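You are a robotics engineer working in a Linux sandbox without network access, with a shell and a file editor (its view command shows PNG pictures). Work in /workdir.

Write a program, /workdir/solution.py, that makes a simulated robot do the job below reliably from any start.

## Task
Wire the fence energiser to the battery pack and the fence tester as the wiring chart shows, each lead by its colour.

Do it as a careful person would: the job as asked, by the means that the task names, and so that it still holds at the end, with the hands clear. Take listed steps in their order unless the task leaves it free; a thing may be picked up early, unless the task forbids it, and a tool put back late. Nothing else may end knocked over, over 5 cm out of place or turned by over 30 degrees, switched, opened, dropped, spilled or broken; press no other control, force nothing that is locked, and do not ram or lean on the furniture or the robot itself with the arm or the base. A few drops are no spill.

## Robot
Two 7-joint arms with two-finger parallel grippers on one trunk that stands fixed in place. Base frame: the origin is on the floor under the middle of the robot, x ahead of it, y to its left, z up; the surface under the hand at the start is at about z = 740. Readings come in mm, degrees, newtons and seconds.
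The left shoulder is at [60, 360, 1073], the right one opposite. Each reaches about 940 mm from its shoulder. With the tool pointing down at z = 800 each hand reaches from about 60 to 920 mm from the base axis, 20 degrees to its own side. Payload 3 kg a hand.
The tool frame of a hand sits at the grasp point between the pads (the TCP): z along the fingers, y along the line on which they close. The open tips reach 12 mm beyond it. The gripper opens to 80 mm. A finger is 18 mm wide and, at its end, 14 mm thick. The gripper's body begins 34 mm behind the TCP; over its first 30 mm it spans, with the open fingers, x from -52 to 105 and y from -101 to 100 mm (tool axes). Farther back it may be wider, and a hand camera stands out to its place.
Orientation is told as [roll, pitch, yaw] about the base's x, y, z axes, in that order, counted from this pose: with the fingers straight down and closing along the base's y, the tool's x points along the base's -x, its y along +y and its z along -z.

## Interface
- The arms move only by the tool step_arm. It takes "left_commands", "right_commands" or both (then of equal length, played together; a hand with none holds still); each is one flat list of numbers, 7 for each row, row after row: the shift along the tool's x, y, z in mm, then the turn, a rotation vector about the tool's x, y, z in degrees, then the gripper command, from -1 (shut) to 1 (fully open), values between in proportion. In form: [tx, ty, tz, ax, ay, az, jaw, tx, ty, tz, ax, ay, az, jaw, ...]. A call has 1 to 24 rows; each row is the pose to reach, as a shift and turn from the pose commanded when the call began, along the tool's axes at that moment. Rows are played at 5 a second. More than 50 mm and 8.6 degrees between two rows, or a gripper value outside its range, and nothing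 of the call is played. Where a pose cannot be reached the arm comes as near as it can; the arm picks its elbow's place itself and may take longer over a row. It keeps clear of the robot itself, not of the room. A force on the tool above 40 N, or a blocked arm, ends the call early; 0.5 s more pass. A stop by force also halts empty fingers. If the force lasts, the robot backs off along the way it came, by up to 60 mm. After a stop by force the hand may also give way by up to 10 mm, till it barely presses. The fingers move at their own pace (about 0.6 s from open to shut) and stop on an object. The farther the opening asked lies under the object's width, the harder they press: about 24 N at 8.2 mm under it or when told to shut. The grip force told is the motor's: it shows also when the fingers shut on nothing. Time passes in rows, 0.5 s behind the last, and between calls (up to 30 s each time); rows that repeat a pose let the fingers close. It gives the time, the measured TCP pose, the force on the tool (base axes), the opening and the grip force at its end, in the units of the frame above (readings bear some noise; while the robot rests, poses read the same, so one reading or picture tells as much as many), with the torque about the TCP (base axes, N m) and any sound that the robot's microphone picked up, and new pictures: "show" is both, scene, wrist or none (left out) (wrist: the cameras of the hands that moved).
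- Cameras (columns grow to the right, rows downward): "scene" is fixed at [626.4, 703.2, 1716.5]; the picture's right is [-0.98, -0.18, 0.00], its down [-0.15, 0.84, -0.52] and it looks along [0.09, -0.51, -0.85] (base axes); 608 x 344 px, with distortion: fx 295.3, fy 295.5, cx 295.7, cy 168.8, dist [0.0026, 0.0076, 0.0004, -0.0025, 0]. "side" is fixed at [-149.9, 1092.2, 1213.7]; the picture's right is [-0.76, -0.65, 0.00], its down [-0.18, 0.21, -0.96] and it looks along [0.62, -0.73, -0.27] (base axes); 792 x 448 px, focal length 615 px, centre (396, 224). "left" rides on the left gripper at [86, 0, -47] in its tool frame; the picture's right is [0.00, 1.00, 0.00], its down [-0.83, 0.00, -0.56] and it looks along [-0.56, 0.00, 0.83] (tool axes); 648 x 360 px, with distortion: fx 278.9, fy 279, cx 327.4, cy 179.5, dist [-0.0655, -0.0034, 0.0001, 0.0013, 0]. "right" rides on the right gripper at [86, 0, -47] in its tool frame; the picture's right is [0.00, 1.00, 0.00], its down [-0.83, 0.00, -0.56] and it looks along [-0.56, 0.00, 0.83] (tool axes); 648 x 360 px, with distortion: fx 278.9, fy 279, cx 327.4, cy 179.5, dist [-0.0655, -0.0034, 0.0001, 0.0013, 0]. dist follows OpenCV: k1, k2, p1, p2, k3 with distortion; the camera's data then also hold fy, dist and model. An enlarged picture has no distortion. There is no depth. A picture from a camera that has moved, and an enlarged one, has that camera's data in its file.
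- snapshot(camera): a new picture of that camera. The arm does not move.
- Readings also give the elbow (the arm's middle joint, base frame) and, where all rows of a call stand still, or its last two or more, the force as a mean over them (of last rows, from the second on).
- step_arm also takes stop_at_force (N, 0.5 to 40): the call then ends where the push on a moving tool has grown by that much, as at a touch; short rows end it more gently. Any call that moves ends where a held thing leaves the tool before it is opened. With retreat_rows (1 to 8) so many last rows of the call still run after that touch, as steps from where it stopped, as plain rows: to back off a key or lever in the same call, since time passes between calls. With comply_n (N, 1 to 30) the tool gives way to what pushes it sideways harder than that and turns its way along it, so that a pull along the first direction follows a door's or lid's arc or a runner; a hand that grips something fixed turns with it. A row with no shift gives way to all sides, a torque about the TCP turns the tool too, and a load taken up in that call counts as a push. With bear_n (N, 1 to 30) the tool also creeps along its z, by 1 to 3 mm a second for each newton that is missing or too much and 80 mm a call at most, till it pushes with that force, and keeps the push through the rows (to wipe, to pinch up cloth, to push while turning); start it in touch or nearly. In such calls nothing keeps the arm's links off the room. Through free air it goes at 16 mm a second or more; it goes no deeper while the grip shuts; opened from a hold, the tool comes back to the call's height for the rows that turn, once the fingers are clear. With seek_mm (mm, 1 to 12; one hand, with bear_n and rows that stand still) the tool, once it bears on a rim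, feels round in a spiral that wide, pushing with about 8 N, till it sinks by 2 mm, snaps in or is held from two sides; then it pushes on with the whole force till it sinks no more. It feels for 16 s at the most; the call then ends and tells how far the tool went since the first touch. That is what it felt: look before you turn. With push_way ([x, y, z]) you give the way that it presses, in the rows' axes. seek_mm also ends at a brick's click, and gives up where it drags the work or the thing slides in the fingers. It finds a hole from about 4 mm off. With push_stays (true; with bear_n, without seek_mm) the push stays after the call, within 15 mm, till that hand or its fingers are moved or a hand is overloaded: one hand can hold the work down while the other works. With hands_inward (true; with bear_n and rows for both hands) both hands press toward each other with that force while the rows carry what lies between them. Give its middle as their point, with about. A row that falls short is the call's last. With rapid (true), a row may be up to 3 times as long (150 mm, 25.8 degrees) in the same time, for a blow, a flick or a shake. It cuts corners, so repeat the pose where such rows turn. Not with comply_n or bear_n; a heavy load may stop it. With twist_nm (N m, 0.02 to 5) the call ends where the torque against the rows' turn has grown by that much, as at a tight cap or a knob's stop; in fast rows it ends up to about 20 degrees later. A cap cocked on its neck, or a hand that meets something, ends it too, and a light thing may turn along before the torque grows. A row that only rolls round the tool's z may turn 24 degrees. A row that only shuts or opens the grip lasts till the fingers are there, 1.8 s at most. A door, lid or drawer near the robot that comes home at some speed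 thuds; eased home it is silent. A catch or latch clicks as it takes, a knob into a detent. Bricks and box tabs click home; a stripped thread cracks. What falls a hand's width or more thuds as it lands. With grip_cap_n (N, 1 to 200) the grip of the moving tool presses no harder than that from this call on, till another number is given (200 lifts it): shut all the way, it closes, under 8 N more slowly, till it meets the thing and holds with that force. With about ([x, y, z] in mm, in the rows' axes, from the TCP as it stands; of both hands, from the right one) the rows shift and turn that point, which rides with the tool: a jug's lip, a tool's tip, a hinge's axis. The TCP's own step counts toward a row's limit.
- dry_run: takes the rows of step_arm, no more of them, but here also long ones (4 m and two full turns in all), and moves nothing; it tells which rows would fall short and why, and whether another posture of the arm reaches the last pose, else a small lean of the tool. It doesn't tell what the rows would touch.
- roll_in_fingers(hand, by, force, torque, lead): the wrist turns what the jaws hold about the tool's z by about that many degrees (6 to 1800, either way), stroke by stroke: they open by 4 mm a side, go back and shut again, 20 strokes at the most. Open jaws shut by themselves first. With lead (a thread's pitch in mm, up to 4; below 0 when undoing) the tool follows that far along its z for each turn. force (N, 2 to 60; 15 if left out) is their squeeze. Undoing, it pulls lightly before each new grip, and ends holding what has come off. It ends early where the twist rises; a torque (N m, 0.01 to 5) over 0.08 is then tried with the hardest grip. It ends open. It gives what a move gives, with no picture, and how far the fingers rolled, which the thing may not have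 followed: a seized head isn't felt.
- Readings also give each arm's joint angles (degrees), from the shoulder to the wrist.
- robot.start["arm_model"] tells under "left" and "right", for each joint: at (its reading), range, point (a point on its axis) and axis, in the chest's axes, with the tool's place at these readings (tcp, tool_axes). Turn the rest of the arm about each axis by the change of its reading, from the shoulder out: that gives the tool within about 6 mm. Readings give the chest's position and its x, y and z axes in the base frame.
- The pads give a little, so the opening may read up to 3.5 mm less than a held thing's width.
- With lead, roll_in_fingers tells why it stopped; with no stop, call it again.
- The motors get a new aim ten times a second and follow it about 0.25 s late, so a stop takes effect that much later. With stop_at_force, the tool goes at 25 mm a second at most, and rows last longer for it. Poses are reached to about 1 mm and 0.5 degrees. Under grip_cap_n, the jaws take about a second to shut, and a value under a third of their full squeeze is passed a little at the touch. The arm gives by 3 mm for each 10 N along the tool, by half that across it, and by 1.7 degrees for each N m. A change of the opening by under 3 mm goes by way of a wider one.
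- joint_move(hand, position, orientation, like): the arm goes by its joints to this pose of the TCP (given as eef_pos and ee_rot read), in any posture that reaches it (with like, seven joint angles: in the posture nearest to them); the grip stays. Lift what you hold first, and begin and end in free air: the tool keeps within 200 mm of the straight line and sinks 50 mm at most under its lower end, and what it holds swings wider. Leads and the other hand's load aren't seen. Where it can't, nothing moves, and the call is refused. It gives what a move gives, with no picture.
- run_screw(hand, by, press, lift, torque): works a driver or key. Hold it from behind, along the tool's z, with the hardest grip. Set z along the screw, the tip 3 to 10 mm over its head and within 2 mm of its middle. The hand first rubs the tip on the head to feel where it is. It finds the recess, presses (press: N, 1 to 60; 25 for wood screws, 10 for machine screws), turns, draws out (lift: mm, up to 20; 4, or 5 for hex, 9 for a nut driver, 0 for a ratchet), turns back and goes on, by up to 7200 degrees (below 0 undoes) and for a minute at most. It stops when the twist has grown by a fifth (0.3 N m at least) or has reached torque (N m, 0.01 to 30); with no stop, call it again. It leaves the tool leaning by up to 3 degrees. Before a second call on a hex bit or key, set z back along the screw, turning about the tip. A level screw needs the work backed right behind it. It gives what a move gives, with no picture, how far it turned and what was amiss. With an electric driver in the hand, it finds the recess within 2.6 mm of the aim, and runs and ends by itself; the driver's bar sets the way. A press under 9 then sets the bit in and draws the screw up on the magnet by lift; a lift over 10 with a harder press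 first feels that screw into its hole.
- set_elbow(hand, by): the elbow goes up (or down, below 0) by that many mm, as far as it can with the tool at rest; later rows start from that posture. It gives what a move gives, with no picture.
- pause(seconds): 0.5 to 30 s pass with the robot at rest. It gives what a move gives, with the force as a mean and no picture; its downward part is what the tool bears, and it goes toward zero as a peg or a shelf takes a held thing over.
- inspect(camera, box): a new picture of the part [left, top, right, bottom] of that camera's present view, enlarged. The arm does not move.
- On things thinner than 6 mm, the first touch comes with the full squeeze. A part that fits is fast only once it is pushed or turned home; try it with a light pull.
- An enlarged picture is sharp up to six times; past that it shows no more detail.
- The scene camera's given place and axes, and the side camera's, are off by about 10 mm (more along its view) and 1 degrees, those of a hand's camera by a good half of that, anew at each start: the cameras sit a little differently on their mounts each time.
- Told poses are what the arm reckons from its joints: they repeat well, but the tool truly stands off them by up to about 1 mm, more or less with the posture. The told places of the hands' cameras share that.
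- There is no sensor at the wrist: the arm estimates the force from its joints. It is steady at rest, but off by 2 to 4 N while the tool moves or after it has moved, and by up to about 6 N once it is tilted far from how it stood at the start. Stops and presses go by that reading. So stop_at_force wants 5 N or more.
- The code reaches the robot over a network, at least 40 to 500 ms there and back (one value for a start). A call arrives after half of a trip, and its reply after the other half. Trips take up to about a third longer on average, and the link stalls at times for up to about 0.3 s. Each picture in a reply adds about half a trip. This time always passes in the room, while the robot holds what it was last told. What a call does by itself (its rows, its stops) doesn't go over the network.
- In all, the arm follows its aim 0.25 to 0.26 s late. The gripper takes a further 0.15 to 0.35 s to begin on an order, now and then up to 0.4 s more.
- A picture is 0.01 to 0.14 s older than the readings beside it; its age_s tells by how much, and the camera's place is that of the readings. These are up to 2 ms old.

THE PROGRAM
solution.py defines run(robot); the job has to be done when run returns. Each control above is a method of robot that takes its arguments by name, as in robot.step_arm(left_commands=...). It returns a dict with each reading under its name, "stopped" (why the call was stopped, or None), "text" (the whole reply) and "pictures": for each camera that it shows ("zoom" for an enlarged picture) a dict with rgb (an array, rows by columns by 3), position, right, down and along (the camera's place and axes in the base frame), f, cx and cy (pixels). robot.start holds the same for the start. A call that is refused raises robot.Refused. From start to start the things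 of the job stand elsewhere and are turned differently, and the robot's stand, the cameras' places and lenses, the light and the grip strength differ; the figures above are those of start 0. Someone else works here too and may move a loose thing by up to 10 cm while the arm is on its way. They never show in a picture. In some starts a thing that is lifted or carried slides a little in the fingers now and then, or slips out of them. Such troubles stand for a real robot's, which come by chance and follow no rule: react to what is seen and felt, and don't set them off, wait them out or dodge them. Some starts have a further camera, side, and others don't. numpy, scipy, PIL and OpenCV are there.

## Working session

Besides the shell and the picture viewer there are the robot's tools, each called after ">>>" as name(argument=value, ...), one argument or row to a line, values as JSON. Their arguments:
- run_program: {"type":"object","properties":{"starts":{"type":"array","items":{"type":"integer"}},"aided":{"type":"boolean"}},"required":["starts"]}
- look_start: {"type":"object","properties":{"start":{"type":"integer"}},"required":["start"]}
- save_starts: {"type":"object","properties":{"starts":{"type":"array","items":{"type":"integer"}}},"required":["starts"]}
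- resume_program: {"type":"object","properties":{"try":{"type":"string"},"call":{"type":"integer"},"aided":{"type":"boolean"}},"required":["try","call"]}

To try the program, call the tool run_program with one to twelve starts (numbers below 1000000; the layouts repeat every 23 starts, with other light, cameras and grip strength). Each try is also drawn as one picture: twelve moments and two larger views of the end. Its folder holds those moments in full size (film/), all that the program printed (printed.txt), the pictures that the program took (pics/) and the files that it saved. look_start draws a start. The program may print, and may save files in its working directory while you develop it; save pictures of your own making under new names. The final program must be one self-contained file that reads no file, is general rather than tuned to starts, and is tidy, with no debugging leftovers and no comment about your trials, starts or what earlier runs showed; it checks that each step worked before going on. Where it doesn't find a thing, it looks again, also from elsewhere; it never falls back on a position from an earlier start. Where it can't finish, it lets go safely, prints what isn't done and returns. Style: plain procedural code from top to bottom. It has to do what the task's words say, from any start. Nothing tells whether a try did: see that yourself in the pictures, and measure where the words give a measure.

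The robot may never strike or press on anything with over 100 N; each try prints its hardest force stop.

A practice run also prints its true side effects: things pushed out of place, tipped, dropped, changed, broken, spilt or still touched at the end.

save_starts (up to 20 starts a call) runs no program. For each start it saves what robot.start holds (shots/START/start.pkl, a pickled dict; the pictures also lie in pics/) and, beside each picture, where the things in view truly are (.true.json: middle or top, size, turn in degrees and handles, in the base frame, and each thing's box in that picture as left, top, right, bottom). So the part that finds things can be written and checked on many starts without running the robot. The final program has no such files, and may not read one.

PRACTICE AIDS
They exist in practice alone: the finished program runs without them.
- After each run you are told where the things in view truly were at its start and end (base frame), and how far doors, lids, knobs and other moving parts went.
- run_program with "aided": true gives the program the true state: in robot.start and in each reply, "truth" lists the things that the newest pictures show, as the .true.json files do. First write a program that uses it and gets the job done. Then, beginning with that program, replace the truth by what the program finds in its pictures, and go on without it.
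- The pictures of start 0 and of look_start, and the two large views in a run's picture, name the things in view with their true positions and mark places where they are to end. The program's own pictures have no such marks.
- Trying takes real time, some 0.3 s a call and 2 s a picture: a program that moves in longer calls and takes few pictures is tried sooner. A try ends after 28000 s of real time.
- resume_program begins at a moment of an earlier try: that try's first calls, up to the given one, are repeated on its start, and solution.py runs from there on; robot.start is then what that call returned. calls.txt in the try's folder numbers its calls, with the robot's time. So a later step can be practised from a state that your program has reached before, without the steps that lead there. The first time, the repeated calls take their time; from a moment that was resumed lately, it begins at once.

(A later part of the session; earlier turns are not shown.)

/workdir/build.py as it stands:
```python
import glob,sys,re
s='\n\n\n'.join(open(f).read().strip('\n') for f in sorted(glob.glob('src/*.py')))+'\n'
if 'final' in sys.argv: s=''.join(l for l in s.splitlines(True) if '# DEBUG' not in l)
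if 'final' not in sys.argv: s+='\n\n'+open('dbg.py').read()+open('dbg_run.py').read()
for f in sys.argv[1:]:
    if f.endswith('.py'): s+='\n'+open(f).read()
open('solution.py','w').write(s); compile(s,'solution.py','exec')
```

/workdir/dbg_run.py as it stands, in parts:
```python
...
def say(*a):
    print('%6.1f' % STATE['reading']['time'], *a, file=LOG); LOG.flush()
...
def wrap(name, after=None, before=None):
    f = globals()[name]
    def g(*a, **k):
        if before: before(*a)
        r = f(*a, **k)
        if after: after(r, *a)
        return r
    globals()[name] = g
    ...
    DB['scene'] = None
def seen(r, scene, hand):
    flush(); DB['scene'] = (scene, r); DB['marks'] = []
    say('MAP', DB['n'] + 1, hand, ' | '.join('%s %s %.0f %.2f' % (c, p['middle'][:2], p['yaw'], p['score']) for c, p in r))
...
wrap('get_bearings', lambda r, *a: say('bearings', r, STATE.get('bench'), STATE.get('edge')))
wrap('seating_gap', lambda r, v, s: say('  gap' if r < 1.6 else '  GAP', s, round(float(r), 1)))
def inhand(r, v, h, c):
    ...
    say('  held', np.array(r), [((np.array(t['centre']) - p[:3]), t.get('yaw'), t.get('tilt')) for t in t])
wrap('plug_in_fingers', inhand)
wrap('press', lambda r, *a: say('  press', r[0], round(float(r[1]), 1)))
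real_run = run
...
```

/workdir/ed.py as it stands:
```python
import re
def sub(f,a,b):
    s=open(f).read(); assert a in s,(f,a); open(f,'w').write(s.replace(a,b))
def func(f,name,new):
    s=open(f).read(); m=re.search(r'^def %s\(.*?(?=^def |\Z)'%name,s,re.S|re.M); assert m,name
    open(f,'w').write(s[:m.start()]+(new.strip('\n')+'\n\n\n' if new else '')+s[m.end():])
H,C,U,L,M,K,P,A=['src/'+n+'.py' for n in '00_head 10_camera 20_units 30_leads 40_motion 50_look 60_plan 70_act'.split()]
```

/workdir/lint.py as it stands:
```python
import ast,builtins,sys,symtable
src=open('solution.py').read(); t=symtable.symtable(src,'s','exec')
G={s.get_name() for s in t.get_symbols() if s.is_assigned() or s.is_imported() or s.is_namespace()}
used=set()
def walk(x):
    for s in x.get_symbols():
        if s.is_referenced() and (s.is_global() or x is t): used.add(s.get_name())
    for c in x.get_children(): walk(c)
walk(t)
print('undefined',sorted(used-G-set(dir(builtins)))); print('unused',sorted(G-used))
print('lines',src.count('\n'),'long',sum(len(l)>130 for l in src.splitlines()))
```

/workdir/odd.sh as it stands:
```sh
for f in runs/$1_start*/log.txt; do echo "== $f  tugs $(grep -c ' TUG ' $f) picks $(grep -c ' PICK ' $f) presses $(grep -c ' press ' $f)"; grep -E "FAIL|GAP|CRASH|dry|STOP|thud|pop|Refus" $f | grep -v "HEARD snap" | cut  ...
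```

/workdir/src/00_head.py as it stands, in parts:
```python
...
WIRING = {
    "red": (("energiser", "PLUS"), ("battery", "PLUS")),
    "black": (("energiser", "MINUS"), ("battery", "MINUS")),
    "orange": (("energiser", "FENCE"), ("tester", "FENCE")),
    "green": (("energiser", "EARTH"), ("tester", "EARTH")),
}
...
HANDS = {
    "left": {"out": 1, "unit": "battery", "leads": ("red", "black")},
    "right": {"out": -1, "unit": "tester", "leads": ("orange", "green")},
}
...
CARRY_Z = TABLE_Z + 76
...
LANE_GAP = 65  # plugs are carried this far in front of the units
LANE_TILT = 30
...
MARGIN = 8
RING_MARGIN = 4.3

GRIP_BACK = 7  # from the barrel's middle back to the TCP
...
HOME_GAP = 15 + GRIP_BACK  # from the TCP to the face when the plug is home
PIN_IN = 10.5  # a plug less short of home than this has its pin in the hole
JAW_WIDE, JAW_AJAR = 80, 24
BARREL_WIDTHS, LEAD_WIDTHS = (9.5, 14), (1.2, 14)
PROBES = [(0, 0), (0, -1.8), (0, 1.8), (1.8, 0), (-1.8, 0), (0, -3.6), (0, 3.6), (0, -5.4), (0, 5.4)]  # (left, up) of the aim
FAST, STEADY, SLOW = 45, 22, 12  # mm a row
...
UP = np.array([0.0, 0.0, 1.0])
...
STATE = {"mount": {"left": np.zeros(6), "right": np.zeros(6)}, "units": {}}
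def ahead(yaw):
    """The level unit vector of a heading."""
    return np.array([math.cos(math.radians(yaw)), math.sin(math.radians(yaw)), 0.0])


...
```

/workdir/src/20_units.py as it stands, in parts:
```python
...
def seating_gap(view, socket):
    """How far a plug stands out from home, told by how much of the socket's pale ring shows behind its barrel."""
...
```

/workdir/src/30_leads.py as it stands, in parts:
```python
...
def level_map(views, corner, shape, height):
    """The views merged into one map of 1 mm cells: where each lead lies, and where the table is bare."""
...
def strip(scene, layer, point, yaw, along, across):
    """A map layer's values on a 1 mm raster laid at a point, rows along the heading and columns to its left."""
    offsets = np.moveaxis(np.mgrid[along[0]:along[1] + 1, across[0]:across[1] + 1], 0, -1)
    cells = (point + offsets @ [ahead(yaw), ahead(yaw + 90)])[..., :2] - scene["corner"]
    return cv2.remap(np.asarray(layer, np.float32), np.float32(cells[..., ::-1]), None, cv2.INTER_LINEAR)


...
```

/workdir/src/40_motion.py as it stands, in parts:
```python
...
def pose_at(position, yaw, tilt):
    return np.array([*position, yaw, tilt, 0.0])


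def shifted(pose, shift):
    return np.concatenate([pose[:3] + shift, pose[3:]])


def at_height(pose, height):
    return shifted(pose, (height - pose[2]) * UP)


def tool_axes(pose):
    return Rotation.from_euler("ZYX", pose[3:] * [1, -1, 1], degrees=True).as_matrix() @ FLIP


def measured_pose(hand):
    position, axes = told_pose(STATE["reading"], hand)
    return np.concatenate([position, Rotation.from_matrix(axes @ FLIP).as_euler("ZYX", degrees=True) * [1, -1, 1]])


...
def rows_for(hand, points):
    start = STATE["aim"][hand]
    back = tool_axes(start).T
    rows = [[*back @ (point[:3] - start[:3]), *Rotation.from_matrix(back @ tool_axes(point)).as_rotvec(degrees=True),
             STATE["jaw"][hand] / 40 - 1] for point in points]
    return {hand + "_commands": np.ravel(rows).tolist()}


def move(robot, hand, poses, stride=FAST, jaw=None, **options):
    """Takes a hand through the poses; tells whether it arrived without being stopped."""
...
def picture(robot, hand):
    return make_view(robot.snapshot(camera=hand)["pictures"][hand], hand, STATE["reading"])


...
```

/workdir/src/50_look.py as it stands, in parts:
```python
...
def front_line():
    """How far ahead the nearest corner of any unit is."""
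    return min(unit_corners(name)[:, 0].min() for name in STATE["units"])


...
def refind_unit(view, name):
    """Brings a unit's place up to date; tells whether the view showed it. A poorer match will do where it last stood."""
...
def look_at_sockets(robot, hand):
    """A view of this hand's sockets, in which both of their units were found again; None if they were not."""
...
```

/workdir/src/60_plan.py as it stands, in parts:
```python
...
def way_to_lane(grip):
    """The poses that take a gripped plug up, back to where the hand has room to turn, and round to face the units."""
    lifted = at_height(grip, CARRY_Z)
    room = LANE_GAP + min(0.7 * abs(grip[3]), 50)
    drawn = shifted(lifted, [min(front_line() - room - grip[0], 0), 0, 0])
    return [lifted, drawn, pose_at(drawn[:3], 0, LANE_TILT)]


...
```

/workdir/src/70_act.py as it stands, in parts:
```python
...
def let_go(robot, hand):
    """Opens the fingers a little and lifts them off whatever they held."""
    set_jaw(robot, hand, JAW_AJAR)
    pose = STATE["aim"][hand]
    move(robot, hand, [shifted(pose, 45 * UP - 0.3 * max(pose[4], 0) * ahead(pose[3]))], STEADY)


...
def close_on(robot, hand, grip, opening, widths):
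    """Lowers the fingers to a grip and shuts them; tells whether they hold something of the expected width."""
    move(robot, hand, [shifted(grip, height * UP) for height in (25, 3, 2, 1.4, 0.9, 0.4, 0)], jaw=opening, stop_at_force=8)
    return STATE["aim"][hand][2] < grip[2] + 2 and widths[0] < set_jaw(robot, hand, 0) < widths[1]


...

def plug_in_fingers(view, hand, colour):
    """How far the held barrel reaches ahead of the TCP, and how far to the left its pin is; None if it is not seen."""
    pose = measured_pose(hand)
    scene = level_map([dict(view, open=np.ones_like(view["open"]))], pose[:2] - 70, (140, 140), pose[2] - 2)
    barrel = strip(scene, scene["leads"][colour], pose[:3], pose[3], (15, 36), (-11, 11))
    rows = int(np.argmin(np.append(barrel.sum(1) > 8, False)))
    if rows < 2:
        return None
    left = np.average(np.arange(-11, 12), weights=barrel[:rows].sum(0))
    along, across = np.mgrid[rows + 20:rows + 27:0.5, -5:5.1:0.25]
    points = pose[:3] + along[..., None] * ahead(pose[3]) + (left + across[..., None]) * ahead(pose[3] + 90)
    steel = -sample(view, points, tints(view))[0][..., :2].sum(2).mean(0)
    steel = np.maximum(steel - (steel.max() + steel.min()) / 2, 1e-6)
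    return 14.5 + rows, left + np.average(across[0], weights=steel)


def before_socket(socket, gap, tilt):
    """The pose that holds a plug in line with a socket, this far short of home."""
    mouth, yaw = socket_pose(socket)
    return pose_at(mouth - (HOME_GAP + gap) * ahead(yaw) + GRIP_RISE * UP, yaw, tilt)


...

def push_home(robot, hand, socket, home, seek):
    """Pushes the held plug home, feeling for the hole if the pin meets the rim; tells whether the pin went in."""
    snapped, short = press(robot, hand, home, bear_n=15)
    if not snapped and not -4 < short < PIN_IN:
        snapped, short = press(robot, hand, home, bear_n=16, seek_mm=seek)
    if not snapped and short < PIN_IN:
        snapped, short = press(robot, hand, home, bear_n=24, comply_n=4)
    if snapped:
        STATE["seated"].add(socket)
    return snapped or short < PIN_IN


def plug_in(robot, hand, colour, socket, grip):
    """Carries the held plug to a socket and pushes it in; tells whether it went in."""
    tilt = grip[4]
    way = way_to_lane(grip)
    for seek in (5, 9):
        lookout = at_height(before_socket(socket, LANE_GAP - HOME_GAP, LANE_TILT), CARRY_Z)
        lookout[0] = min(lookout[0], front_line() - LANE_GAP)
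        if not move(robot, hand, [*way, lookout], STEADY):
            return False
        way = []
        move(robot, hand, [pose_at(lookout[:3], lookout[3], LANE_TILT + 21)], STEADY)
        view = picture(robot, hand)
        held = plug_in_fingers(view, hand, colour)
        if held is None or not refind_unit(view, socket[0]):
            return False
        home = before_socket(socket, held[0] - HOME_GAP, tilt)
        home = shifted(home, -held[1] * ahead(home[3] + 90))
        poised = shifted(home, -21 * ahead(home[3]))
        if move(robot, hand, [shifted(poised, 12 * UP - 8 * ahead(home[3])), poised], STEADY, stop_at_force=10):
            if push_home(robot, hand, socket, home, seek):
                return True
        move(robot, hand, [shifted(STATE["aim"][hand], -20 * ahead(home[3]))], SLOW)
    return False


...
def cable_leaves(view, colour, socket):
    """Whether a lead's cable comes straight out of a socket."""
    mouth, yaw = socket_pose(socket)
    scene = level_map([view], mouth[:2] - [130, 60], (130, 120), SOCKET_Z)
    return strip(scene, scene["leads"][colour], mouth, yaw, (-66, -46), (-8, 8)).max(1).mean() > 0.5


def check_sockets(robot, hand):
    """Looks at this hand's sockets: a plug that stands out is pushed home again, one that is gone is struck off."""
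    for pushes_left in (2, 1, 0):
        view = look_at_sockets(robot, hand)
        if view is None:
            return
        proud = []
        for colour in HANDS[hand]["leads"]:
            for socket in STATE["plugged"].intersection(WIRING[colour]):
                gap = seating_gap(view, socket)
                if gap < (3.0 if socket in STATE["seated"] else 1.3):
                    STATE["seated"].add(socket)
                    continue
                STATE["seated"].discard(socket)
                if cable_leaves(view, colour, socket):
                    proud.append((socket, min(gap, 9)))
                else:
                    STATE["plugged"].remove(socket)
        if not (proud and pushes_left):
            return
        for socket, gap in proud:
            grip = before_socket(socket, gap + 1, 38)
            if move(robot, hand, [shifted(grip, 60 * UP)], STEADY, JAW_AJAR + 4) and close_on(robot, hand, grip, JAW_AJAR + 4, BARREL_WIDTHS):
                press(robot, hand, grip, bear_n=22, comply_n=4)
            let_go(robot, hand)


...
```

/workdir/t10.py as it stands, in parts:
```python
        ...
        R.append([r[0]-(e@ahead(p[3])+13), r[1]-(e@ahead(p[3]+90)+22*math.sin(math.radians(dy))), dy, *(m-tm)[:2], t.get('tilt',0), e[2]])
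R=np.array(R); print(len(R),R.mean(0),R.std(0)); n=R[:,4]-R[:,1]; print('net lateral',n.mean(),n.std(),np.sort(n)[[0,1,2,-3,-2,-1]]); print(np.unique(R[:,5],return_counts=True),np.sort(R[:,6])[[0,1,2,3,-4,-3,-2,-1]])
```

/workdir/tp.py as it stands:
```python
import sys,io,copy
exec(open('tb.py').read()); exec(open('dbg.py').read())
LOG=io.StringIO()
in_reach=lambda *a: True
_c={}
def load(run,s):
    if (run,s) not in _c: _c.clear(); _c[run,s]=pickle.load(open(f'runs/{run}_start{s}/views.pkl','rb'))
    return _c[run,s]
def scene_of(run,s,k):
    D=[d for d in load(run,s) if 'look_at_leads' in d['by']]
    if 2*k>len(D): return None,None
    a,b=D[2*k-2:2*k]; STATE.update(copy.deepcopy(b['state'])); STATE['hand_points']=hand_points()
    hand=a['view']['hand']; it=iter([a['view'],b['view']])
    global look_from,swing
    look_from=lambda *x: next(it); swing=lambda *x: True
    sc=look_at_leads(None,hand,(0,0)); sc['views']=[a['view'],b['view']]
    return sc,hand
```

```bash
cd /workdir && sed -i 's/^R=np.array(R);/        if abs(R[-1][4]-R[-1][1]+0.3)>1.6: print(f[5:-10],d["call"],c,np.array(r),np.array(R[-1])); IM.append(cv2.resize(v["rgb"][130:330,224:424,::-1],(300,300)))\nmont(IM[:18],6,"v\/a.png",0.8)\nR=np.array(R); R=R[np.abs(R[:,2])<8];/; s/^R=\[\]/R=[];IM=[]/' t10.py; python t10.py
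```

```text
011_start1 193 orange [23.5  -0.91] [ -0.7   -2.13   2.6    0.9   -0.48 106.    -6.  ]
011_start22 110 black [24.5  -1.42] [  0.19   0.68  -3.6    1.27  -1.34 107.    -5.1 ]
011_start5 179 green [23.5 -0.2] [ -1.7   -2.18   4.6   -0.4   -0.61 106.    -5.2 ]
012_start117 212 green [22.5 -0.8] [ -1.    -2.82   5.3    0.26  -0.69 102.    -7.4 ]
012_start121 146 black [25.5   0.41] [ -2.9   -1.47   3.5    0.58   0.02 105.    -4.4 ]
012_start121 168 black [22.5   0.18] [ -1.89   5.69 -15.9    0.26   0.15 106.    -6.2 ]
012_start122 168 black [26.5  -1.36] [ -0.12  -5.94  15.8    0.79   0.1  106.    -5.6 ]
012_start122 248 green [24.5   1.53] [ -0.41   0.03   3.2    0.87   1.33 107.    -5.7 ]
012_start123 229 orange [25.5  -0.13] [ -1.61   0.16  -0.6    0.36  -1.76 106.    -6.2 ]
012_start123 305 green [23.5   0.35] [ -1.    12.85 -34.    -0.67  -0.28 106.    -6.3 ]
012_start124 541 orange [24.5   0.38] [  1.4  -11.72  34.     1.61  -0.06 102.    -6.  ]
012_start124 562 orange [23.5   0.12] [  0.6   21.52 -74.2    1.61   0.26 109.    -6.2 ]
012_start124 583 orange [24.5  0.5] [  0.9   21.97 -75.7    0.68   0.02 113.    -4.  ]
012_start125 89 black [24.5  -0.66] [ -0.9    5.18 -15.4    0.47  -1.12 106.    -5.8 ]
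012_start125 248 orange [23.5   0.29] [ -0.1    1.81  -3.8   -0.32  -0.2  113.    -5.8 ]
012_start129 452 red [24.5  -0.42] [ -0.8    2.46  -7.5    0.15  -1.03 106.    -5.8 ]
012_start129 473 black [22.5  -0.07] [ 1.08  2.44 -6.1   1.19 -0.4  96.   -7.8 ]
158 [ -0.78   0.05   0.35   0.3   -0.21 105.83  -6.15] [1.06 0.98 2.1  0.78 0.8  1.97 0.75]
net lateral -0.2596820920550638 0.8507939675290828 [-3.49 -2.84 -2.02  1.56  1.65  2.13]
(array([ 96.,  97.,  99., 100., 101., 102., 105., 106., 107., 108., 109., 110., 111., 113.]), array([  1,   1,   4,   1,   1,   1,  17, 102,  19,   7,   1,   1,   1,   1])) [-8.5 -8.2 -7.9 -7.8 -4.7 -4.5 -4.4 -4.4]
```

View /workdir/v/a.png

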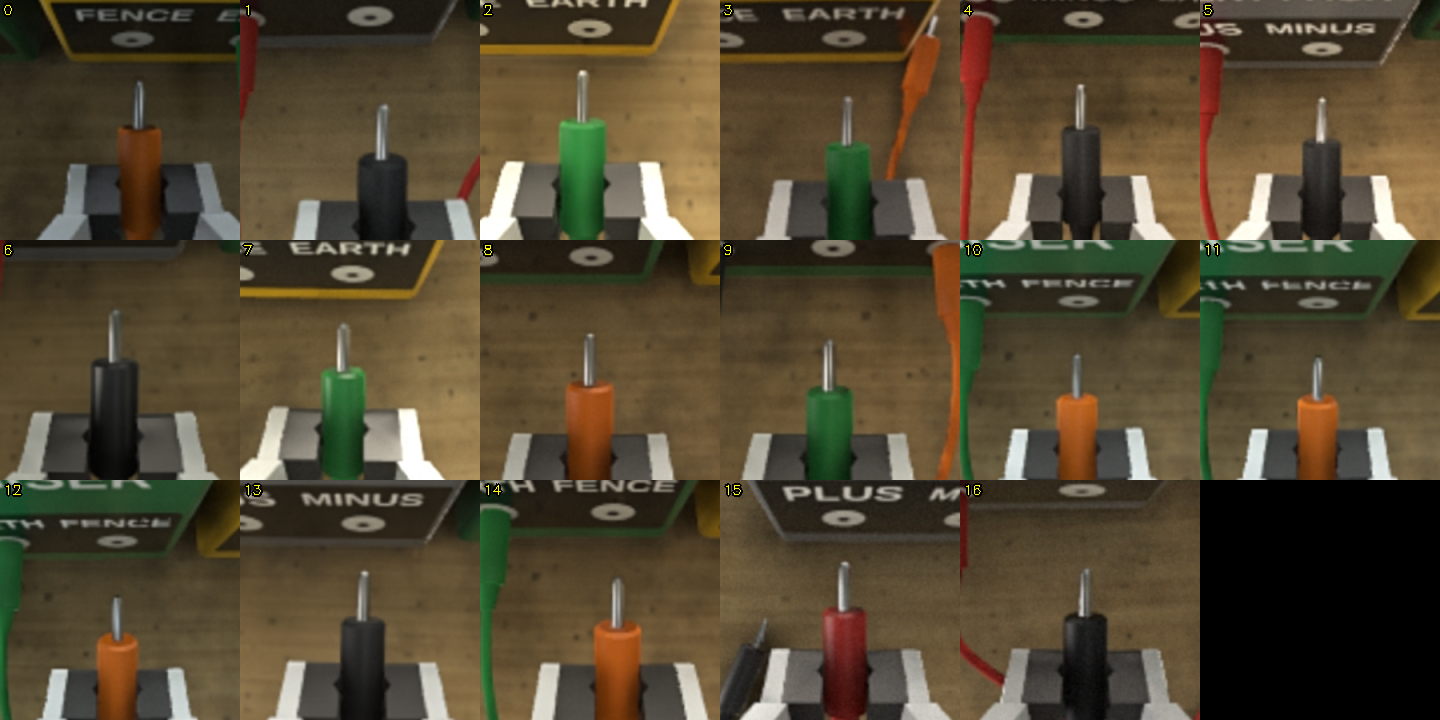

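```bash
cd /workdir && python - <<'E'
from ed import *
func(A,'plug_in_fingers','''
def plug_in_fingers(view, hand, colour):
    """How far the held barrel reaches ahead of the TCP, and how far to its left it shows; None if it is not seen."""
    pose = measured_pose(hand)
    scene = level_map([dict(view, open=np.ones_like(view["open"]))], pose[:2] - 70, (140, 140), pose[2] - 2)
    barrel = strip(scene, scene["leads"][colour], pose[:3], pose[3], (15, 36), (-11, 11))
    rows = np.argmin(np.append(barrel.sum(1) > 8, False))
    if rows < 2:
        return None
    return 14.5 + rows, np.average(np.arange(-11, 12), weights=barrel[:rows].sum(0))
''')
func(A,'press','''
def short_of(hand, home):
    return (home - STATE["aim"][hand])[:3] @ ahead(home[3])


def find_hole(robot, hand, home):
    """Feels gently for a socket's hole with the pin, first at the aim and then round it; tells whether the pin went in."""
    way = ahead(home[3])
    if not move(robot, hand, [shifted(home, 12 * UP - 29 * way), shifted(home, -20 * way)], STEADY, stop_at_force=10):
        return False
    for left, up in PROBES:
        aim = shifted(home, left * ahead(home[3] + 90) + up * UP)
        move(robot, hand, [shifted(aim, -gap * way) for gap in np.linspace(18, 8, 12)], stop_at_force=6)
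        if short_of(hand, home) < PIN_IN:
            return True
        move(robot, hand, [shifted(aim, -20 * way)])
    return False
''')
func(A,'push_home','''
def push_home(robot, hand, socket, home):
    """Presses a plug in, harder each time that it stalls, until it snaps home or goes no farther."""
    force = 15
    for _ in range(8):
        pose, before = STATE["aim"][hand], short_of(hand, home)
        way = tool_axes(pose).T @ ahead(home[3])
        STATE["reading"] = robot.step_arm(**rows_for(hand, [pose] * 8), push_way=way.tolist(), bear_n=force, comply_n=5)
        STATE["aim"][hand] = measured_pose(hand)
        if "snap" in str(STATE["reading"].get("heard")):
            break
        if before - short_of(hand, home) < 3:
            force += 5
        if force > 25:
            break
''')
func(A,'plug_in','''
def plug_in(robot, hand, colour, socket, grip):
    """Carries the held plug to a socket, looks at both, and pushes it in; tells whether it went in."""
    lookout = at_height(before_socket(socket, LANE_GAP - HOME_GAP, LANE_TILT), CARRY_Z)
    lookout[0] = min(lookout[0], front_line() - LANE_GAP)
    if not move(robot, hand, [*way_to_lane(grip), lookout], STEADY):
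        return False
    move(robot, hand, [pose_at(lookout[:3], lookout[3], LANE_TILT + 21)], STEADY)
    view = picture(robot, hand)
    held = plug_in_fingers(view, hand, colour)
    if held is None or not refind_unit(view, socket[0]):
        return False
    reach, left = held
    home = before_socket(socket, reach - HOME_GAP, grip[4])
    home = shifted(home, -left * ahead(home[3] + 90))
    if not find_hole(robot, hand, home):
        return False
    push_home(robot, hand, home)
    return True
''')
sub(A,"def push_home(robot, hand, socket, home)","def push_home(robot, hand, home)")
func(A,'check_sockets','''
def check_sockets(robot, hand):
    """Looks at this hand's sockets: a plug that stands out is pushed home again, one that is gone is struck off."""
    for pushes_left in (2, 1, 0):
        view = look_at_sockets(robot, hand)
        if view is None:
            return
        proud = []
        for colour in HANDS[hand]["leads"]:
            for socket in STATE["plugged"].intersection(WIRING[colour]):
                gap = seating_gap(view, socket)
                STATE["seated"].discard(socket)
                if gap < SEATED_GAP:
                    STATE["seated"].add(socket)
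                elif cable_leaves(view, colour, socket):
                    proud.append(before_socket(socket, min(gap, 9) + 1, 38))
                else:
                    STATE["plugged"].remove(socket)
        if not (proud and pushes_left):
            return
        for grip in proud:
            above = move(robot, hand, [shifted(grip, 60 * UP)], STEADY, JAW_AJAR + 4)
            if above and close_on(robot, hand, grip, JAW_AJAR + 4, BARREL_WIDTHS):
                push_home(robot, hand, grip)
            let_go(robot, hand)
''')
sub(H,"RING_MARGIN = 4.3\n","RING_MARGIN = 4.3  # so much of a socket's ring shows round a plug that is home\nSEATED_GAP = 2.6\n")
s=open('dbg_run.py').read()
s=s.replace("wrap('press', lambda r, *a: say('  press', r[0], round(float(r[1]), 1)))","""wrap('find_hole', lambda r, ro, h, home: say('  hole' if r else '  HOLEFAIL', round(float(short_of(h, home)), 1)))
wrap('push_home', lambda r, ro, h, home: say('  press' if 'snap' in str(STATE['reading'].get('heard')) else '  SNAPFAIL', round(float(short_of(h, home)), 1)))
wrap('move', lambda r, ro, h, poses, *a: r or STATE['reading']['stopped'] or say('  SHORT', h, poses[-1], STATE['aim'][h]))""")
s=s.replace("'  gap' if r < 1.6","'  gap' if r < 2.1").replace("def seen(r, scene, hand):","def seen(r, scene, hand, *a):")
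open('dbg_run.py','w').write(s)
E
python build.py; python lint.py; sed -i 's/FAIL|GAP/FAIL|SHORT|GAP/; s/| grep -v "HEARD snap" |/| sed "s\/stopped in row\/\/; s\/the force on the tool\/\/; s\/ hand):\/\/" |/' odd.sh
```

```text
undefined []
unused ['time']
lines 1155 long 14
```

>>> run_program(
  starts=[117,123,124,129,130,131,132,133,134,135,136],
  aided=true,
)

```text
start 117: the program ran to its end; ended at 568 s after 233 calls; force stops 0; side effects: none; picture: runs/013_start117/film.png
truly, at the start (base frame, mm): red lead middle [728.0, 383.0, 743.0]; red plug middle [832.0, 448.0, 746.0], turned -71.0 degrees; red plug middle [853.0, 383.0, 746.0], turned -71.0 degrees; black lead middle [763.0, 523.0, 743.0]; black plug middle [866.0, 591.0, 746.0], turned -73.0 degrees; black plug middle [886.0, 526.0, 746.0], turned -73.0 degrees; green lead middle [588.0, -226.0, 743.0]; green plug middle [708.0, -196.0, 746.0], turned -92.0 degrees; green plug middle [705.0, -264.0, 747.0], turned -92.0 degrees; orange lead middle [693.0, -284.0, 743.0]; orange plug middle [787.0, -205.0, 746.0], turned -66.0 degrees; orange plug middle [815.0, -267.0, 746.0], turned -66.0 degrees; fence tester middle [781.0, -86.0, 795.0], turned -88.0 degrees; battery pack middle [791.0, 287.0, 811.0], turned -87.0 degrees; fence energiser middle [795.0, 100.0, 800.0], turned -90.0 degrees
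truly, at the end (base frame, mm): red lead middle [615.0, 238.0, 759.0]; red plug middle [726.0, 309.0, 780.0], turned -87.0 degrees; red plug middle [732.0, 175.0, 780.0], turned -90.0 degrees; black lead middle [616.0, 189.0, 760.0]; black plug middle [730.0, 257.0, 780.0], turned -87.0 degrees; black plug middle [733.0, 126.0, 780.0], turned -90.0 degrees; green lead middle [617.0, -14.0, 759.0]; green plug middle [733.0, 74.0, 780.0], turned -90.0 degrees; green plug middle [720.0, -113.0, 780.0], turned -89.0 degrees; orange lead middle [610.0, -8.0, 760.0]; orange plug middle [733.0, 25.0, 780.0], turned -90.0 degrees; orange plug middle [719.0, -61.0, 780.0], turned -88.0 degrees; battery pack middle [791.0, 287.0, 811.0], turned -87.0 degrees; fence tester middle [783.0, -86.0, 795.0], turned -89.0 degrees; label middle [788.0, 695.0, 815.0], turned -90.0 degrees; follower middle [755.0, -500.0, 760.0], turned -90.0 degrees

start 123: the program ran to its end; ended at 782 s after 321 calls; force stops 0; side effects: none; picture: runs/013_start123/film.png
truly, at the start (base frame, mm): red lead middle [633.0, 397.0, 743.0]; red plug middle [746.0, 448.0, 746.0], turned -82.0 degrees; red plug middle [755.0, 380.0, 746.0], turned -82.0 degrees; black lead middle [795.0, 498.0, 743.0]; black plug middle [894.0, 561.0, 746.0], turned -65.0 degrees; black plug middle [923.0, 500.0, 746.0], turned -65.0 degrees; green lead middle [757.0, -172.0, 746.0]; green plug middle [887.0, -175.0, 746.0], turned -126.0 degrees; green plug middle [847.0, -230.0, 746.0], turned -126.0 degrees; orange lead middle [602.0, -261.0, 743.0]; orange plug middle [711.0, -204.0, 746.0], turned -78.0 degrees; orange plug middle [725.0, -270.0, 746.0], turned -78.0 degrees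; battery pack middle [776.0, 288.0, 811.0], turned -88.0 degrees; fence tester middle [789.0, -79.0, 795.0], turned -90.0 degrees; fence energiser middle [789.0, 104.0, 800.0], turned -88.0 degrees
truly, at the end (base frame, mm): red lead middle [605.0, 235.0, 757.0]; red plug middle [711.0, 312.0, 779.0], turned -88.0 degrees; red plug middle [727.0, 179.0, 780.0], turned -90.0 degrees; black lead middle [610.0, 231.0, 753.0]; black plug middle [697.0, 361.0, 747.0], turned -45.0 degrees; black plug middle [727.0, 131.0, 780.0], turned -90.0 degrees; green lead middle [622.0, -29.0, 759.0]; green plug middle [728.0, 78.0, 780.0], turned -90.0 degrees; green plug middle [732.0, -104.0, 780.0], turned -91.0 degrees; orange lead middle [613.0, -9.0, 759.0]; orange plug middle [727.0, 30.0, 780.0], turned -90.0 degrees; orange plug middle [732.0, -52.0, 779.0], turned -90.0 degrees; battery pack middle [776.0, 288.0, 811.0], turned -88.0 degrees; label middle [788.0, 695.0, 815.0], turned -90.0 degrees; fence tester middle [795.0, -79.0, 795.0], turned -91.0 degrees; follower middle [755.0, -500.0, 760.0], turned -90.0 degrees
Not done: the black lead is not home in the battery's MINUS socket.

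start 124: the program ran to its end; ended at 595 s after 269 calls; force stops 0; side effects: none; picture: runs/013_start124/film.png
truly, at the start (base frame, mm): red lead middle [636.0, 401.0, 744.0]; red plug middle [751.0, 448.0, 747.0], turned -81.0 degrees; red plug middle [757.0, 381.0, 746.0], turned -84.0 degrees; black lead middle [745.0, 450.0, 743.0]; black plug middle [856.0, 503.0, 746.0], turned -80.0 degrees; black plug middle [868.0, 436.0, 746.0], turned -81.0 degrees; green lead middle [784.0, -225.0, 743.0]; green plug middle [892.0, -163.0, 746.0], turned -76.0 degrees; green plug middle [908.0, -229.0, 746.0], turned -76.0 degrees; orange lead middle [715.0, -388.0, 743.0]; orange plug middle [791.0, -290.0, 746.0], turned -54.0 degrees; orange plug middle [831.0, -345.0, 746.0], turned -54.0 degrees; battery pack middle [795.0, 280.0, 811.0], turned -90.0 degrees; fence energiser middle [795.0, 100.0, 800.0], turned -90.0 degrees; fence tester middle [795.0, -80.0, 795.0], turned -90.0 degrees
truly, at the end (base frame, mm): red lead middle [618.0, 239.0, 759.0]; red plug middle [732.0, 306.0, 780.0], turned -90.0 degrees; red plug middle [733.0, 175.0, 780.0], turned -90.0 degrees; black lead middle [617.0, 186.0, 761.0]; black plug middle [732.0, 254.0, 780.0], turned -90.0 degrees; black plug middle [732.0, 126.0, 780.0], turned -90.0 degrees; green lead middle [621.0, -14.0, 759.0]; green plug middle [733.0, 74.0, 780.0], turned -90.0 degrees; green plug middle [732.0, -106.0, 780.0], turned -90.0 degrees; orange lead middle [616.0, -12.0, 760.0]; orange plug middle [733.0, 25.0, 780.0], turned -90.0 degrees; orange plug middle [733.0, -54.0, 780.0], turned -90.0 degrees; label middle [788.0, 695.0, 815.0], turned -90.0 degrees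; battery pack middle [795.0, 280.0, 811.0], turned -90.0 degrees; fence tester middle [796.0, -80.0, 795.0], turned -90.0 degrees; follower middle [755.0, -500.0, 760.0], turned -90.0 degrees

start 129: the program ran to its end; ended at 847 s after 398 calls; force stops 2, the hardest at 40 N; side effects: none; picture: runs/013_start129/film.png
truly, at the start (base frame, mm): red lead middle [755.0, 564.0, 743.0]; red plug middle [878.0, 566.0, 746.0], turned -105.0 degrees; red plug middle [861.0, 500.0, 746.0], turned -105.0 degrees; black lead middle [677.0, 627.0, 744.0]; black plug middle [801.0, 637.0, 746.0], turned -101.0 degrees; black plug middle [787.0, 571.0, 746.0], turned -102.0 degrees; green lead middle [570.0, -98.0, 741.0]; green plug middle [690.0, -67.0, 746.0], turned -91.0 degrees; green plug middle [688.0, -134.0, 746.0], turned -91.0 degrees; orange lead middle [751.0, -149.0, 743.0]; orange plug middle [874.0, -110.0, 746.0], turned -114.0 degrees; orange plug middle [847.0, -172.0, 746.0], turned -114.0 degrees; fence tester middle [795.0, 20.0, 795.0], turned -90.0 degrees; battery pack middle [761.0, 383.0, 811.0], turned -88.0 degrees; fence energiser middle [784.0, 201.0, 800.0], turned -91.0 degrees
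truly, at the end (base frame, mm): red lead middle [603.0, 330.0, 758.0]; red plug middle [699.0, 408.0, 780.0], turned -89.0 degrees; red plug middle [733.0, 274.0, 780.0], turned -90.0 degrees; black lead middle [576.0, 261.0, 744.0]; black plug middle [591.0, 409.0, 747.0], turned -41.0 degrees; black plug middle [733.0, 225.0, 780.0], turned -90.0 degrees; green lead middle [622.0, 85.0, 759.0]; green plug middle [733.0, 173.0, 780.0], turned -90.0 degrees; green plug middle [733.0, -5.0, 780.0], turned -91.0 degrees; orange lead middle [621.0, 62.0, 760.0]; orange plug middle [733.0, 124.0, 780.0], turned -90.0 degrees; orange plug middle [732.0, 46.0, 780.0], turned -90.0 degrees; battery pack middle [763.0, 383.0, 811.0], turned -89.0 degrees; label middle [788.0, 795.0, 815.0], turned -90.0 degrees; fence tester middle [796.0, 20.0, 795.0], turned -90.0 degrees; follower middle [755.0, -400.0, 760.0], turned -90.0 degrees
Not done: the black lead is not home in the battery's MINUS socket.

start 130: the program ran to its end; ended at 589 s after 237 calls; force stops 0; side effects: none; picture: runs/013_start130/film.png
truly, at the start (base frame, mm): red lead middle [773.0, 478.0, 743.0]; red plug middle [885.0, 530.0, 746.0], turned -81.0 degrees; red plug middle [895.0, 463.0, 746.0], turned -81.0 degrees; black lead middle [624.0, 656.0, 743.0]; black plug middle [747.0, 644.0, 746.0], turned -112.0 degrees; black plug middle [722.0, 581.0, 746.0], turned -112.0 degrees; green lead middle [583.0, -163.0, 742.0]; green plug middle [669.0, -74.0, 746.0], turned -60.0 degrees; green plug middle [703.0, -133.0, 746.0], turned -60.0 degrees; orange lead middle [759.0, -186.0, 743.0]; orange plug middle [884.0, -208.0, 746.0], turned -123.0 degrees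; orange plug middle [847.0, -265.0, 746.0], turned -123.0 degrees; battery pack middle [795.0, 330.0, 811.0], turned -90.0 degrees; fence energiser middle [795.0, 150.0, 800.0], turned -90.0 degrees
truly, at the end (base frame, mm): red lead middle [618.0, 287.0, 759.0]; red plug middle [733.0, 356.0, 780.0], turned -90.0 degrees; red plug middle [732.0, 225.0, 780.0], turned -90.0 degrees; black lead middle [617.0, 239.0, 760.0]; black plug middle [732.0, 305.0, 780.0], turned -91.0 degrees; black plug middle [733.0, 176.0, 780.0], turned -90.0 degrees; green lead middle [622.0, 36.0, 759.0]; green plug middle [733.0, 124.0, 780.0], turned -90.0 degrees; green plug middle [733.0, -56.0, 780.0], turned -90.0 degrees; orange lead middle [616.0, 28.0, 759.0]; orange plug middle [732.0, 75.0, 780.0], turned -90.0 degrees; orange plug middle [733.0, -4.0, 780.0], turned -89.0 degrees; label middle [788.0, 745.0, 815.0], turned -90.0 degrees; battery pack middle [796.0, 330.0, 811.0], turned -90.0 degrees; fence tester middle [796.0, -30.0, 795.0], turned -90.0 degrees; follower middle [755.0, -450.0, 760.0], turned -90.0 degrees

start 131: the program ran to its end; ended at 646 s after 284 calls; force stops 0; side effects: none; picture: runs/013_start131/film.png
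truly, at the start (base frame, mm): red lead middle [783.0, 471.0, 743.0]; red plug middle [908.0, 458.0, 746.0], turned -116.0 degrees; red plug middle [878.0, 397.0, 746.0], turned -116.0 degrees; black lead middle [638.0, 526.0, 743.0]; black plug middle [740.0, 596.0, 746.0], turned -71.0 degrees; black plug middle [761.0, 531.0, 746.0], turned -71.0 degrees; green lead middle [788.0, -252.0, 743.0]; green plug middle [879.0, -178.0, 746.0], turned -63.0 degrees; green plug middle [910.0, -238.0, 746.0], turned -63.0 degrees; orange lead middle [694.0, -257.0, 743.0]; orange plug middle [817.0, -247.0, 746.0], turned -101.0 degrees; orange plug middle [804.0, -314.0, 746.0], turned -101.0 degrees; fence tester middle [795.0, -80.0, 795.0], turned -90.0 degrees; battery pack middle [795.0, 280.0, 811.0], turned -90.0 degrees; fence energiser middle [795.0, 100.0, 800.0], turned -90.0 degrees; follower middle [755.0, -500.0, 760.0], turned -90.0 degrees
truly, at the end (base frame, mm): red lead middle [618.0, 231.0, 761.0]; red plug middle [732.0, 306.0, 780.0], turned -90.0 degrees; red plug middle [733.0, 175.0, 780.0], turned -90.0 degrees; black lead middle [617.0, 189.0, 759.0]; black plug middle [732.0, 254.0, 780.0], turned -90.0 degrees; black plug middle [733.0, 126.0, 780.0], turned -90.0 degrees; green lead middle [624.0, -13.0, 759.0]; green plug middle [732.0, 74.0, 780.0], turned -90.0 degrees; green plug middle [732.0, -105.0, 780.0], turned -91.0 degrees; orange lead middle [658.0, 17.0, 768.0]; orange plug middle [732.0, 25.0, 780.0], turned -90.0 degrees; orange plug middle [733.0, -53.0, 780.0], turned -91.0 degrees; label middle [788.0, 695.0, 815.0], turned -90.0 degrees; battery pack middle [795.0, 280.0, 811.0], turned -90.0 degrees; fence tester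 middle [796.0, -80.0, 795.0], turned -90.0 degrees; follower middle [755.0, -500.0, 760.0], turned -90.0 degrees

start 132: the program ran to its end; ended at 739 s after 310 calls; force stops 0; side effects: none; picture: runs/013_start132/film.png
truly, at the start (base frame, mm): red lead middle [579.0, 337.0, 742.0]; red plug middle [702.0, 350.0, 746.0], turned -100.0 degrees; red plug middle [691.0, 284.0, 746.0], turned -100.0 degrees; black lead middle [607.0, 564.0, 743.0]; black plug middle [730.0, 578.0, 746.0], turned -99.0 degrees; black plug middle [719.0, 511.0, 746.0], turned -99.0 degrees; green lead middle [681.0, -181.0, 745.0]; green plug middle [801.0, -182.0, 746.0], turned -104.0 degrees; green plug middle [785.0, -248.0, 746.0], turned -104.0 degrees; orange lead middle [573.0, -167.0, 742.0]; orange plug middle [695.0, -148.0, 746.0], turned -97.0 degrees; orange plug middle [687.0, -215.0, 746.0], turned -97.0 degrees; battery pack middle [795.0, 280.0, 811.0], turned -90.0 degrees; fence tester middle [795.0, -80.0, 795.0], turned -90.0 degrees; fence energiser middle [795.0, 100.0, 800.0], turned -90.0 degrees
truly, at the end (base frame, mm): red lead middle [618.0, 238.0, 759.0]; red plug middle [732.0, 306.0, 780.0], turned -90.0 degrees; red plug middle [733.0, 175.0, 780.0], turned -90.0 degrees; black lead middle [617.0, 187.0, 760.0]; black plug middle [732.0, 254.0, 780.0], turned -90.0 degrees; black plug middle [731.0, 126.0, 780.0], turned -91.0 degrees; green lead middle [637.0, -16.0, 776.0]; green plug middle [732.0, -109.0, 780.0], turned -87.0 degrees; green plug middle [732.0, 74.0, 780.0], turned -90.0 degrees; orange lead middle [624.0, -16.0, 771.0]; orange plug middle [731.0, 25.0, 780.0], turned -90.0 degrees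; orange plug middle [729.0, -57.0, 780.0], turned -88.0 degrees; label middle [788.0, 695.0, 815.0], turned -90.0 degrees; fence tester middle [793.0, -81.0, 795.0], turned -88.0 degrees; battery pack middle [795.0, 280.0, 811.0], turned -90.0 degrees; follower middle [755.0, -500.0, 760.0], turned -90.0 degrees

start 133: the program ran to its end; ended at 557 s after 246 calls; force stops 0; side effects: none; picture: runs/013_start133/film.png
truly, at the start (base frame, mm): red lead middle [816.0, 394.0, 743.0]; red plug middle [939.0, 395.0, 746.0], turned -105.0 degrees; red plug middle [922.0, 330.0, 746.0], turned -110.0 degrees; black lead middle [571.0, 398.0, 742.0]; black plug middle [665.0, 479.0, 746.0], turned -65.0 degrees; black plug middle [693.0, 418.0, 746.0], turned -65.0 degrees; green lead middle [623.0, -191.0, 743.0]; green plug middle [744.0, -164.0, 746.0], turned -93.0 degrees; green plug middle [740.0, -232.0, 746.0], turned -93.0 degrees; orange lead middle [682.0, -325.0, 743.0]; orange plug middle [802.0, -298.0, 746.0], turned -93.0 degrees; orange plug middle [798.0, -366.0, 746.0], turned -93.0 degrees; fence tester middle [795.0, -80.0, 795.0], turned -90.0 degrees; battery pack middle [795.0, 280.0, 811.0], turned -90.0 degrees; fence energiser middle [795.0, 100.0, 800.0], turned -90.0 degrees
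truly, at the end (base frame, mm): red lead middle [617.0, 237.0, 760.0]; red plug middle [732.0, 306.0, 780.0], turned -90.0 degrees; red plug middle [733.0, 175.0, 780.0], turned -90.0 degrees; black lead middle [618.0, 184.0, 759.0]; black plug middle [732.0, 254.0, 780.0], turned -90.0 degrees; black plug middle [733.0, 126.0, 780.0], turned -90.0 degrees; green lead middle [622.0, -14.0, 759.0]; green plug middle [733.0, 74.0, 780.0], turned -90.0 degrees; green plug middle [733.0, -105.0, 780.0], turned -90.0 degrees; orange lead middle [616.0, -10.0, 760.0]; orange plug middle [733.0, 25.0, 780.0], turned -90.0 degrees; orange plug middle [733.0, -53.0, 780.0], turned -90.0 degrees; label middle [788.0, 695.0, 815.0], turned -90.0 degrees; battery pack middle [795.0, 280.0, 811.0], turned -90.0 degrees; fence tester middle [796.0, -80.0, 795.0], turned -90.0 degrees; follower middle [755.0, -500.0, 760.0], turned -90.0 degrees

start 134: the program ran to its end; ended at 728 s after 309 calls; force stops 0; side effects: none; picture: runs/013_start134/film.png
truly, at the start (base frame, mm): red lead middle [573.0, 337.0, 742.0]; red plug middle [658.0, 426.0, 746.0], turned -60.0 degrees; red plug middle [692.0, 368.0, 746.0], turned -60.0 degrees; black lead middle [681.0, 627.0, 743.0]; black plug middle [799.0, 591.0, 746.0], turned -123.0 degrees; black plug middle [763.0, 534.0, 746.0], turned -123.0 degrees; green lead middle [572.0, -165.0, 742.0]; green plug middle [695.0, -176.0, 746.0], turned -111.0 degrees; green plug middle [671.0, -239.0, 746.0], turned -111.0 degrees; orange lead middle [720.0, -261.0, 743.0]; orange plug middle [838.0, -209.0, 746.0], turned -106.0 degrees; orange plug middle [820.0, -274.0, 746.0], turned -106.0 degrees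; battery pack middle [789.0, 287.0, 811.0], turned -89.0 degrees; fence tester middle [795.0, -80.0, 795.0], turned -90.0 degrees; fence energiser middle [795.0, 100.0, 800.0], turned -90.0 degrees
truly, at the end (base frame, mm): red lead middle [615.0, 238.0, 759.0]; red plug middle [726.0, 312.0, 780.0], turned -89.0 degrees; red plug middle [732.0, 175.0, 780.0], turned -90.0 degrees; black lead middle [615.0, 188.0, 759.0]; black plug middle [727.0, 260.0, 780.0], turned -89.0 degrees; black plug middle [732.0, 126.0, 780.0], turned -90.0 degrees; green lead middle [622.0, -15.0, 759.0]; green plug middle [733.0, 74.0, 780.0], turned -90.0 degrees; green plug middle [733.0, -106.0, 780.0], turned -90.0 degrees; orange lead middle [622.0, -43.0, 761.0]; orange plug middle [733.0, 25.0, 780.0], turned -90.0 degrees; orange plug middle [733.0, -54.0, 780.0], turned -90.0 degrees; label middle [788.0, 695.0, 815.0], turned -90.0 degrees; battery pack middle [789.0, 287.0, 811.0], turned -89.0 degrees; fence tester middle [796.0, -80.0, 795.0], turned -90.0 degrees; follower middle [755.0, -500.0, 760.0], turned -90.0 degrees

start 135: the program ran to its end; ended at 654 s after 248 calls; force stops 0; side effects: none; picture: runs/013_start135/film.png
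truly, at the start (base frame, mm): red lead middle [700.0, 392.0, 743.0]; red plug middle [816.0, 432.0, 746.0], turned -87.0 degrees; red plug middle [820.0, 364.0, 746.0], turned -87.0 degrees; black lead middle [761.0, 559.0, 743.0]; black plug middle [884.0, 548.0, 746.0], turned -111.0 degrees; black plug middle [859.0, 484.0, 746.0], turned -111.0 degrees; green lead middle [796.0, -196.0, 743.0]; green plug middle [923.0, -215.0, 746.0], turned -123.0 degrees; green plug middle [886.0, -272.0, 746.0], turned -123.0 degrees; orange lead middle [594.0, -280.0, 743.0]; orange plug middle [717.0, -291.0, 746.0], turned -111.0 degrees; orange plug middle [693.0, -354.0, 746.0], turned -111.0 degrees; fence tester middle [773.0, -89.0, 795.0], turned -92.0 degrees; battery pack middle [795.0, 280.0, 811.0], turned -90.0 degrees
truly, at the end (base frame, mm): red lead middle [618.0, 234.0, 758.0]; red plug middle [733.0, 306.0, 780.0], turned -90.0 degrees; red plug middle [733.0, 175.0, 780.0], turned -90.0 degrees; black lead middle [617.0, 193.0, 759.0]; black plug middle [731.0, 255.0, 780.0], turned -91.0 degrees; black plug middle [733.0, 126.0, 780.0], turned -90.0 degrees; green lead middle [622.0, -23.0, 762.0]; green plug middle [732.0, 74.0, 780.0], turned -90.0 degrees; green plug middle [733.0, -113.0, 780.0], turned -91.0 degrees; orange lead middle [617.0, -10.0, 759.0]; orange plug middle [733.0, 25.0, 780.0], turned -90.0 degrees; orange plug middle [733.0, -62.0, 780.0], turned -89.0 degrees; label middle [788.0, 695.0, 815.0], turned -90.0 degrees; battery pack middle [796.0, 280.0, 811.0], turned -90.0 degrees; fence tester middle [796.0, -88.0, 795.0], turned -90.0 degrees; follower middle [755.0, -500.0, 760.0], turned -90.0 degrees

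start 136: the program ran to its end; ended at 722 s after 318 calls; force stops 0; side effects: none; picture: runs/013_start136/film.png
truly, at the start (base frame, mm): red lead middle [621.0, 404.0, 743.0]; red plug middle [735.0, 453.0, 746.0], turned -83.0 degrees; red plug middle [743.0, 385.0, 746.0], turned -83.0 degrees; black lead middle [792.0, 592.0, 743.0]; black plug middle [917.0, 564.0, 746.0], turned -129.0 degrees; black plug middle [875.0, 511.0, 746.0], turned -129.0 degrees; green lead middle [807.0, -214.0, 743.0]; green plug middle [923.0, -172.0, 746.0], turned -86.0 degrees; green plug middle [928.0, -239.0, 746.0], turned -86.0 degrees; orange lead middle [813.0, -312.0, 743.0]; orange plug middle [932.0, -279.0, 746.0], turned -91.0 degrees; orange plug middle [932.0, -347.0, 746.0], turned -91.0 degrees; fence tester middle [786.0, -87.0, 795.0], turned -93.0 degrees; battery pack middle [780.0, 282.0, 811.0], turned -91.0 degrees
truly, at the end (base frame, mm): red lead middle [611.0, 238.0, 759.0]; red plug middle [717.0, 309.0, 780.0], turned -91.0 degrees; red plug middle [733.0, 175.0, 780.0], turned -90.0 degrees; black lead middle [613.0, 172.0, 760.0]; black plug middle [717.0, 257.0, 780.0], turned -91.0 degrees; black plug middle [733.0, 126.0, 780.0], turned -90.0 degrees; green lead middle [618.0, -10.0, 759.0]; green plug middle [733.0, 74.0, 780.0], turned -90.0 degrees; green plug middle [725.0, -107.0, 780.0], turned -95.0 degrees; orange lead middle [614.0, -14.0, 760.0]; orange plug middle [732.0, 25.0, 780.0], turned -90.0 degrees; orange plug middle [730.0, -56.0, 780.0], turned -93.0 degrees; battery pack middle [780.0, 282.0, 811.0], turned -91.0 degrees; label middle [788.0, 695.0, 815.0], turned -90.0 degrees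; fence tester middle [790.0, -87.0, 795.0], turned -95.0 degrees; follower middle [755.0, -500.0, 760.0], turned -90.0 degrees
```

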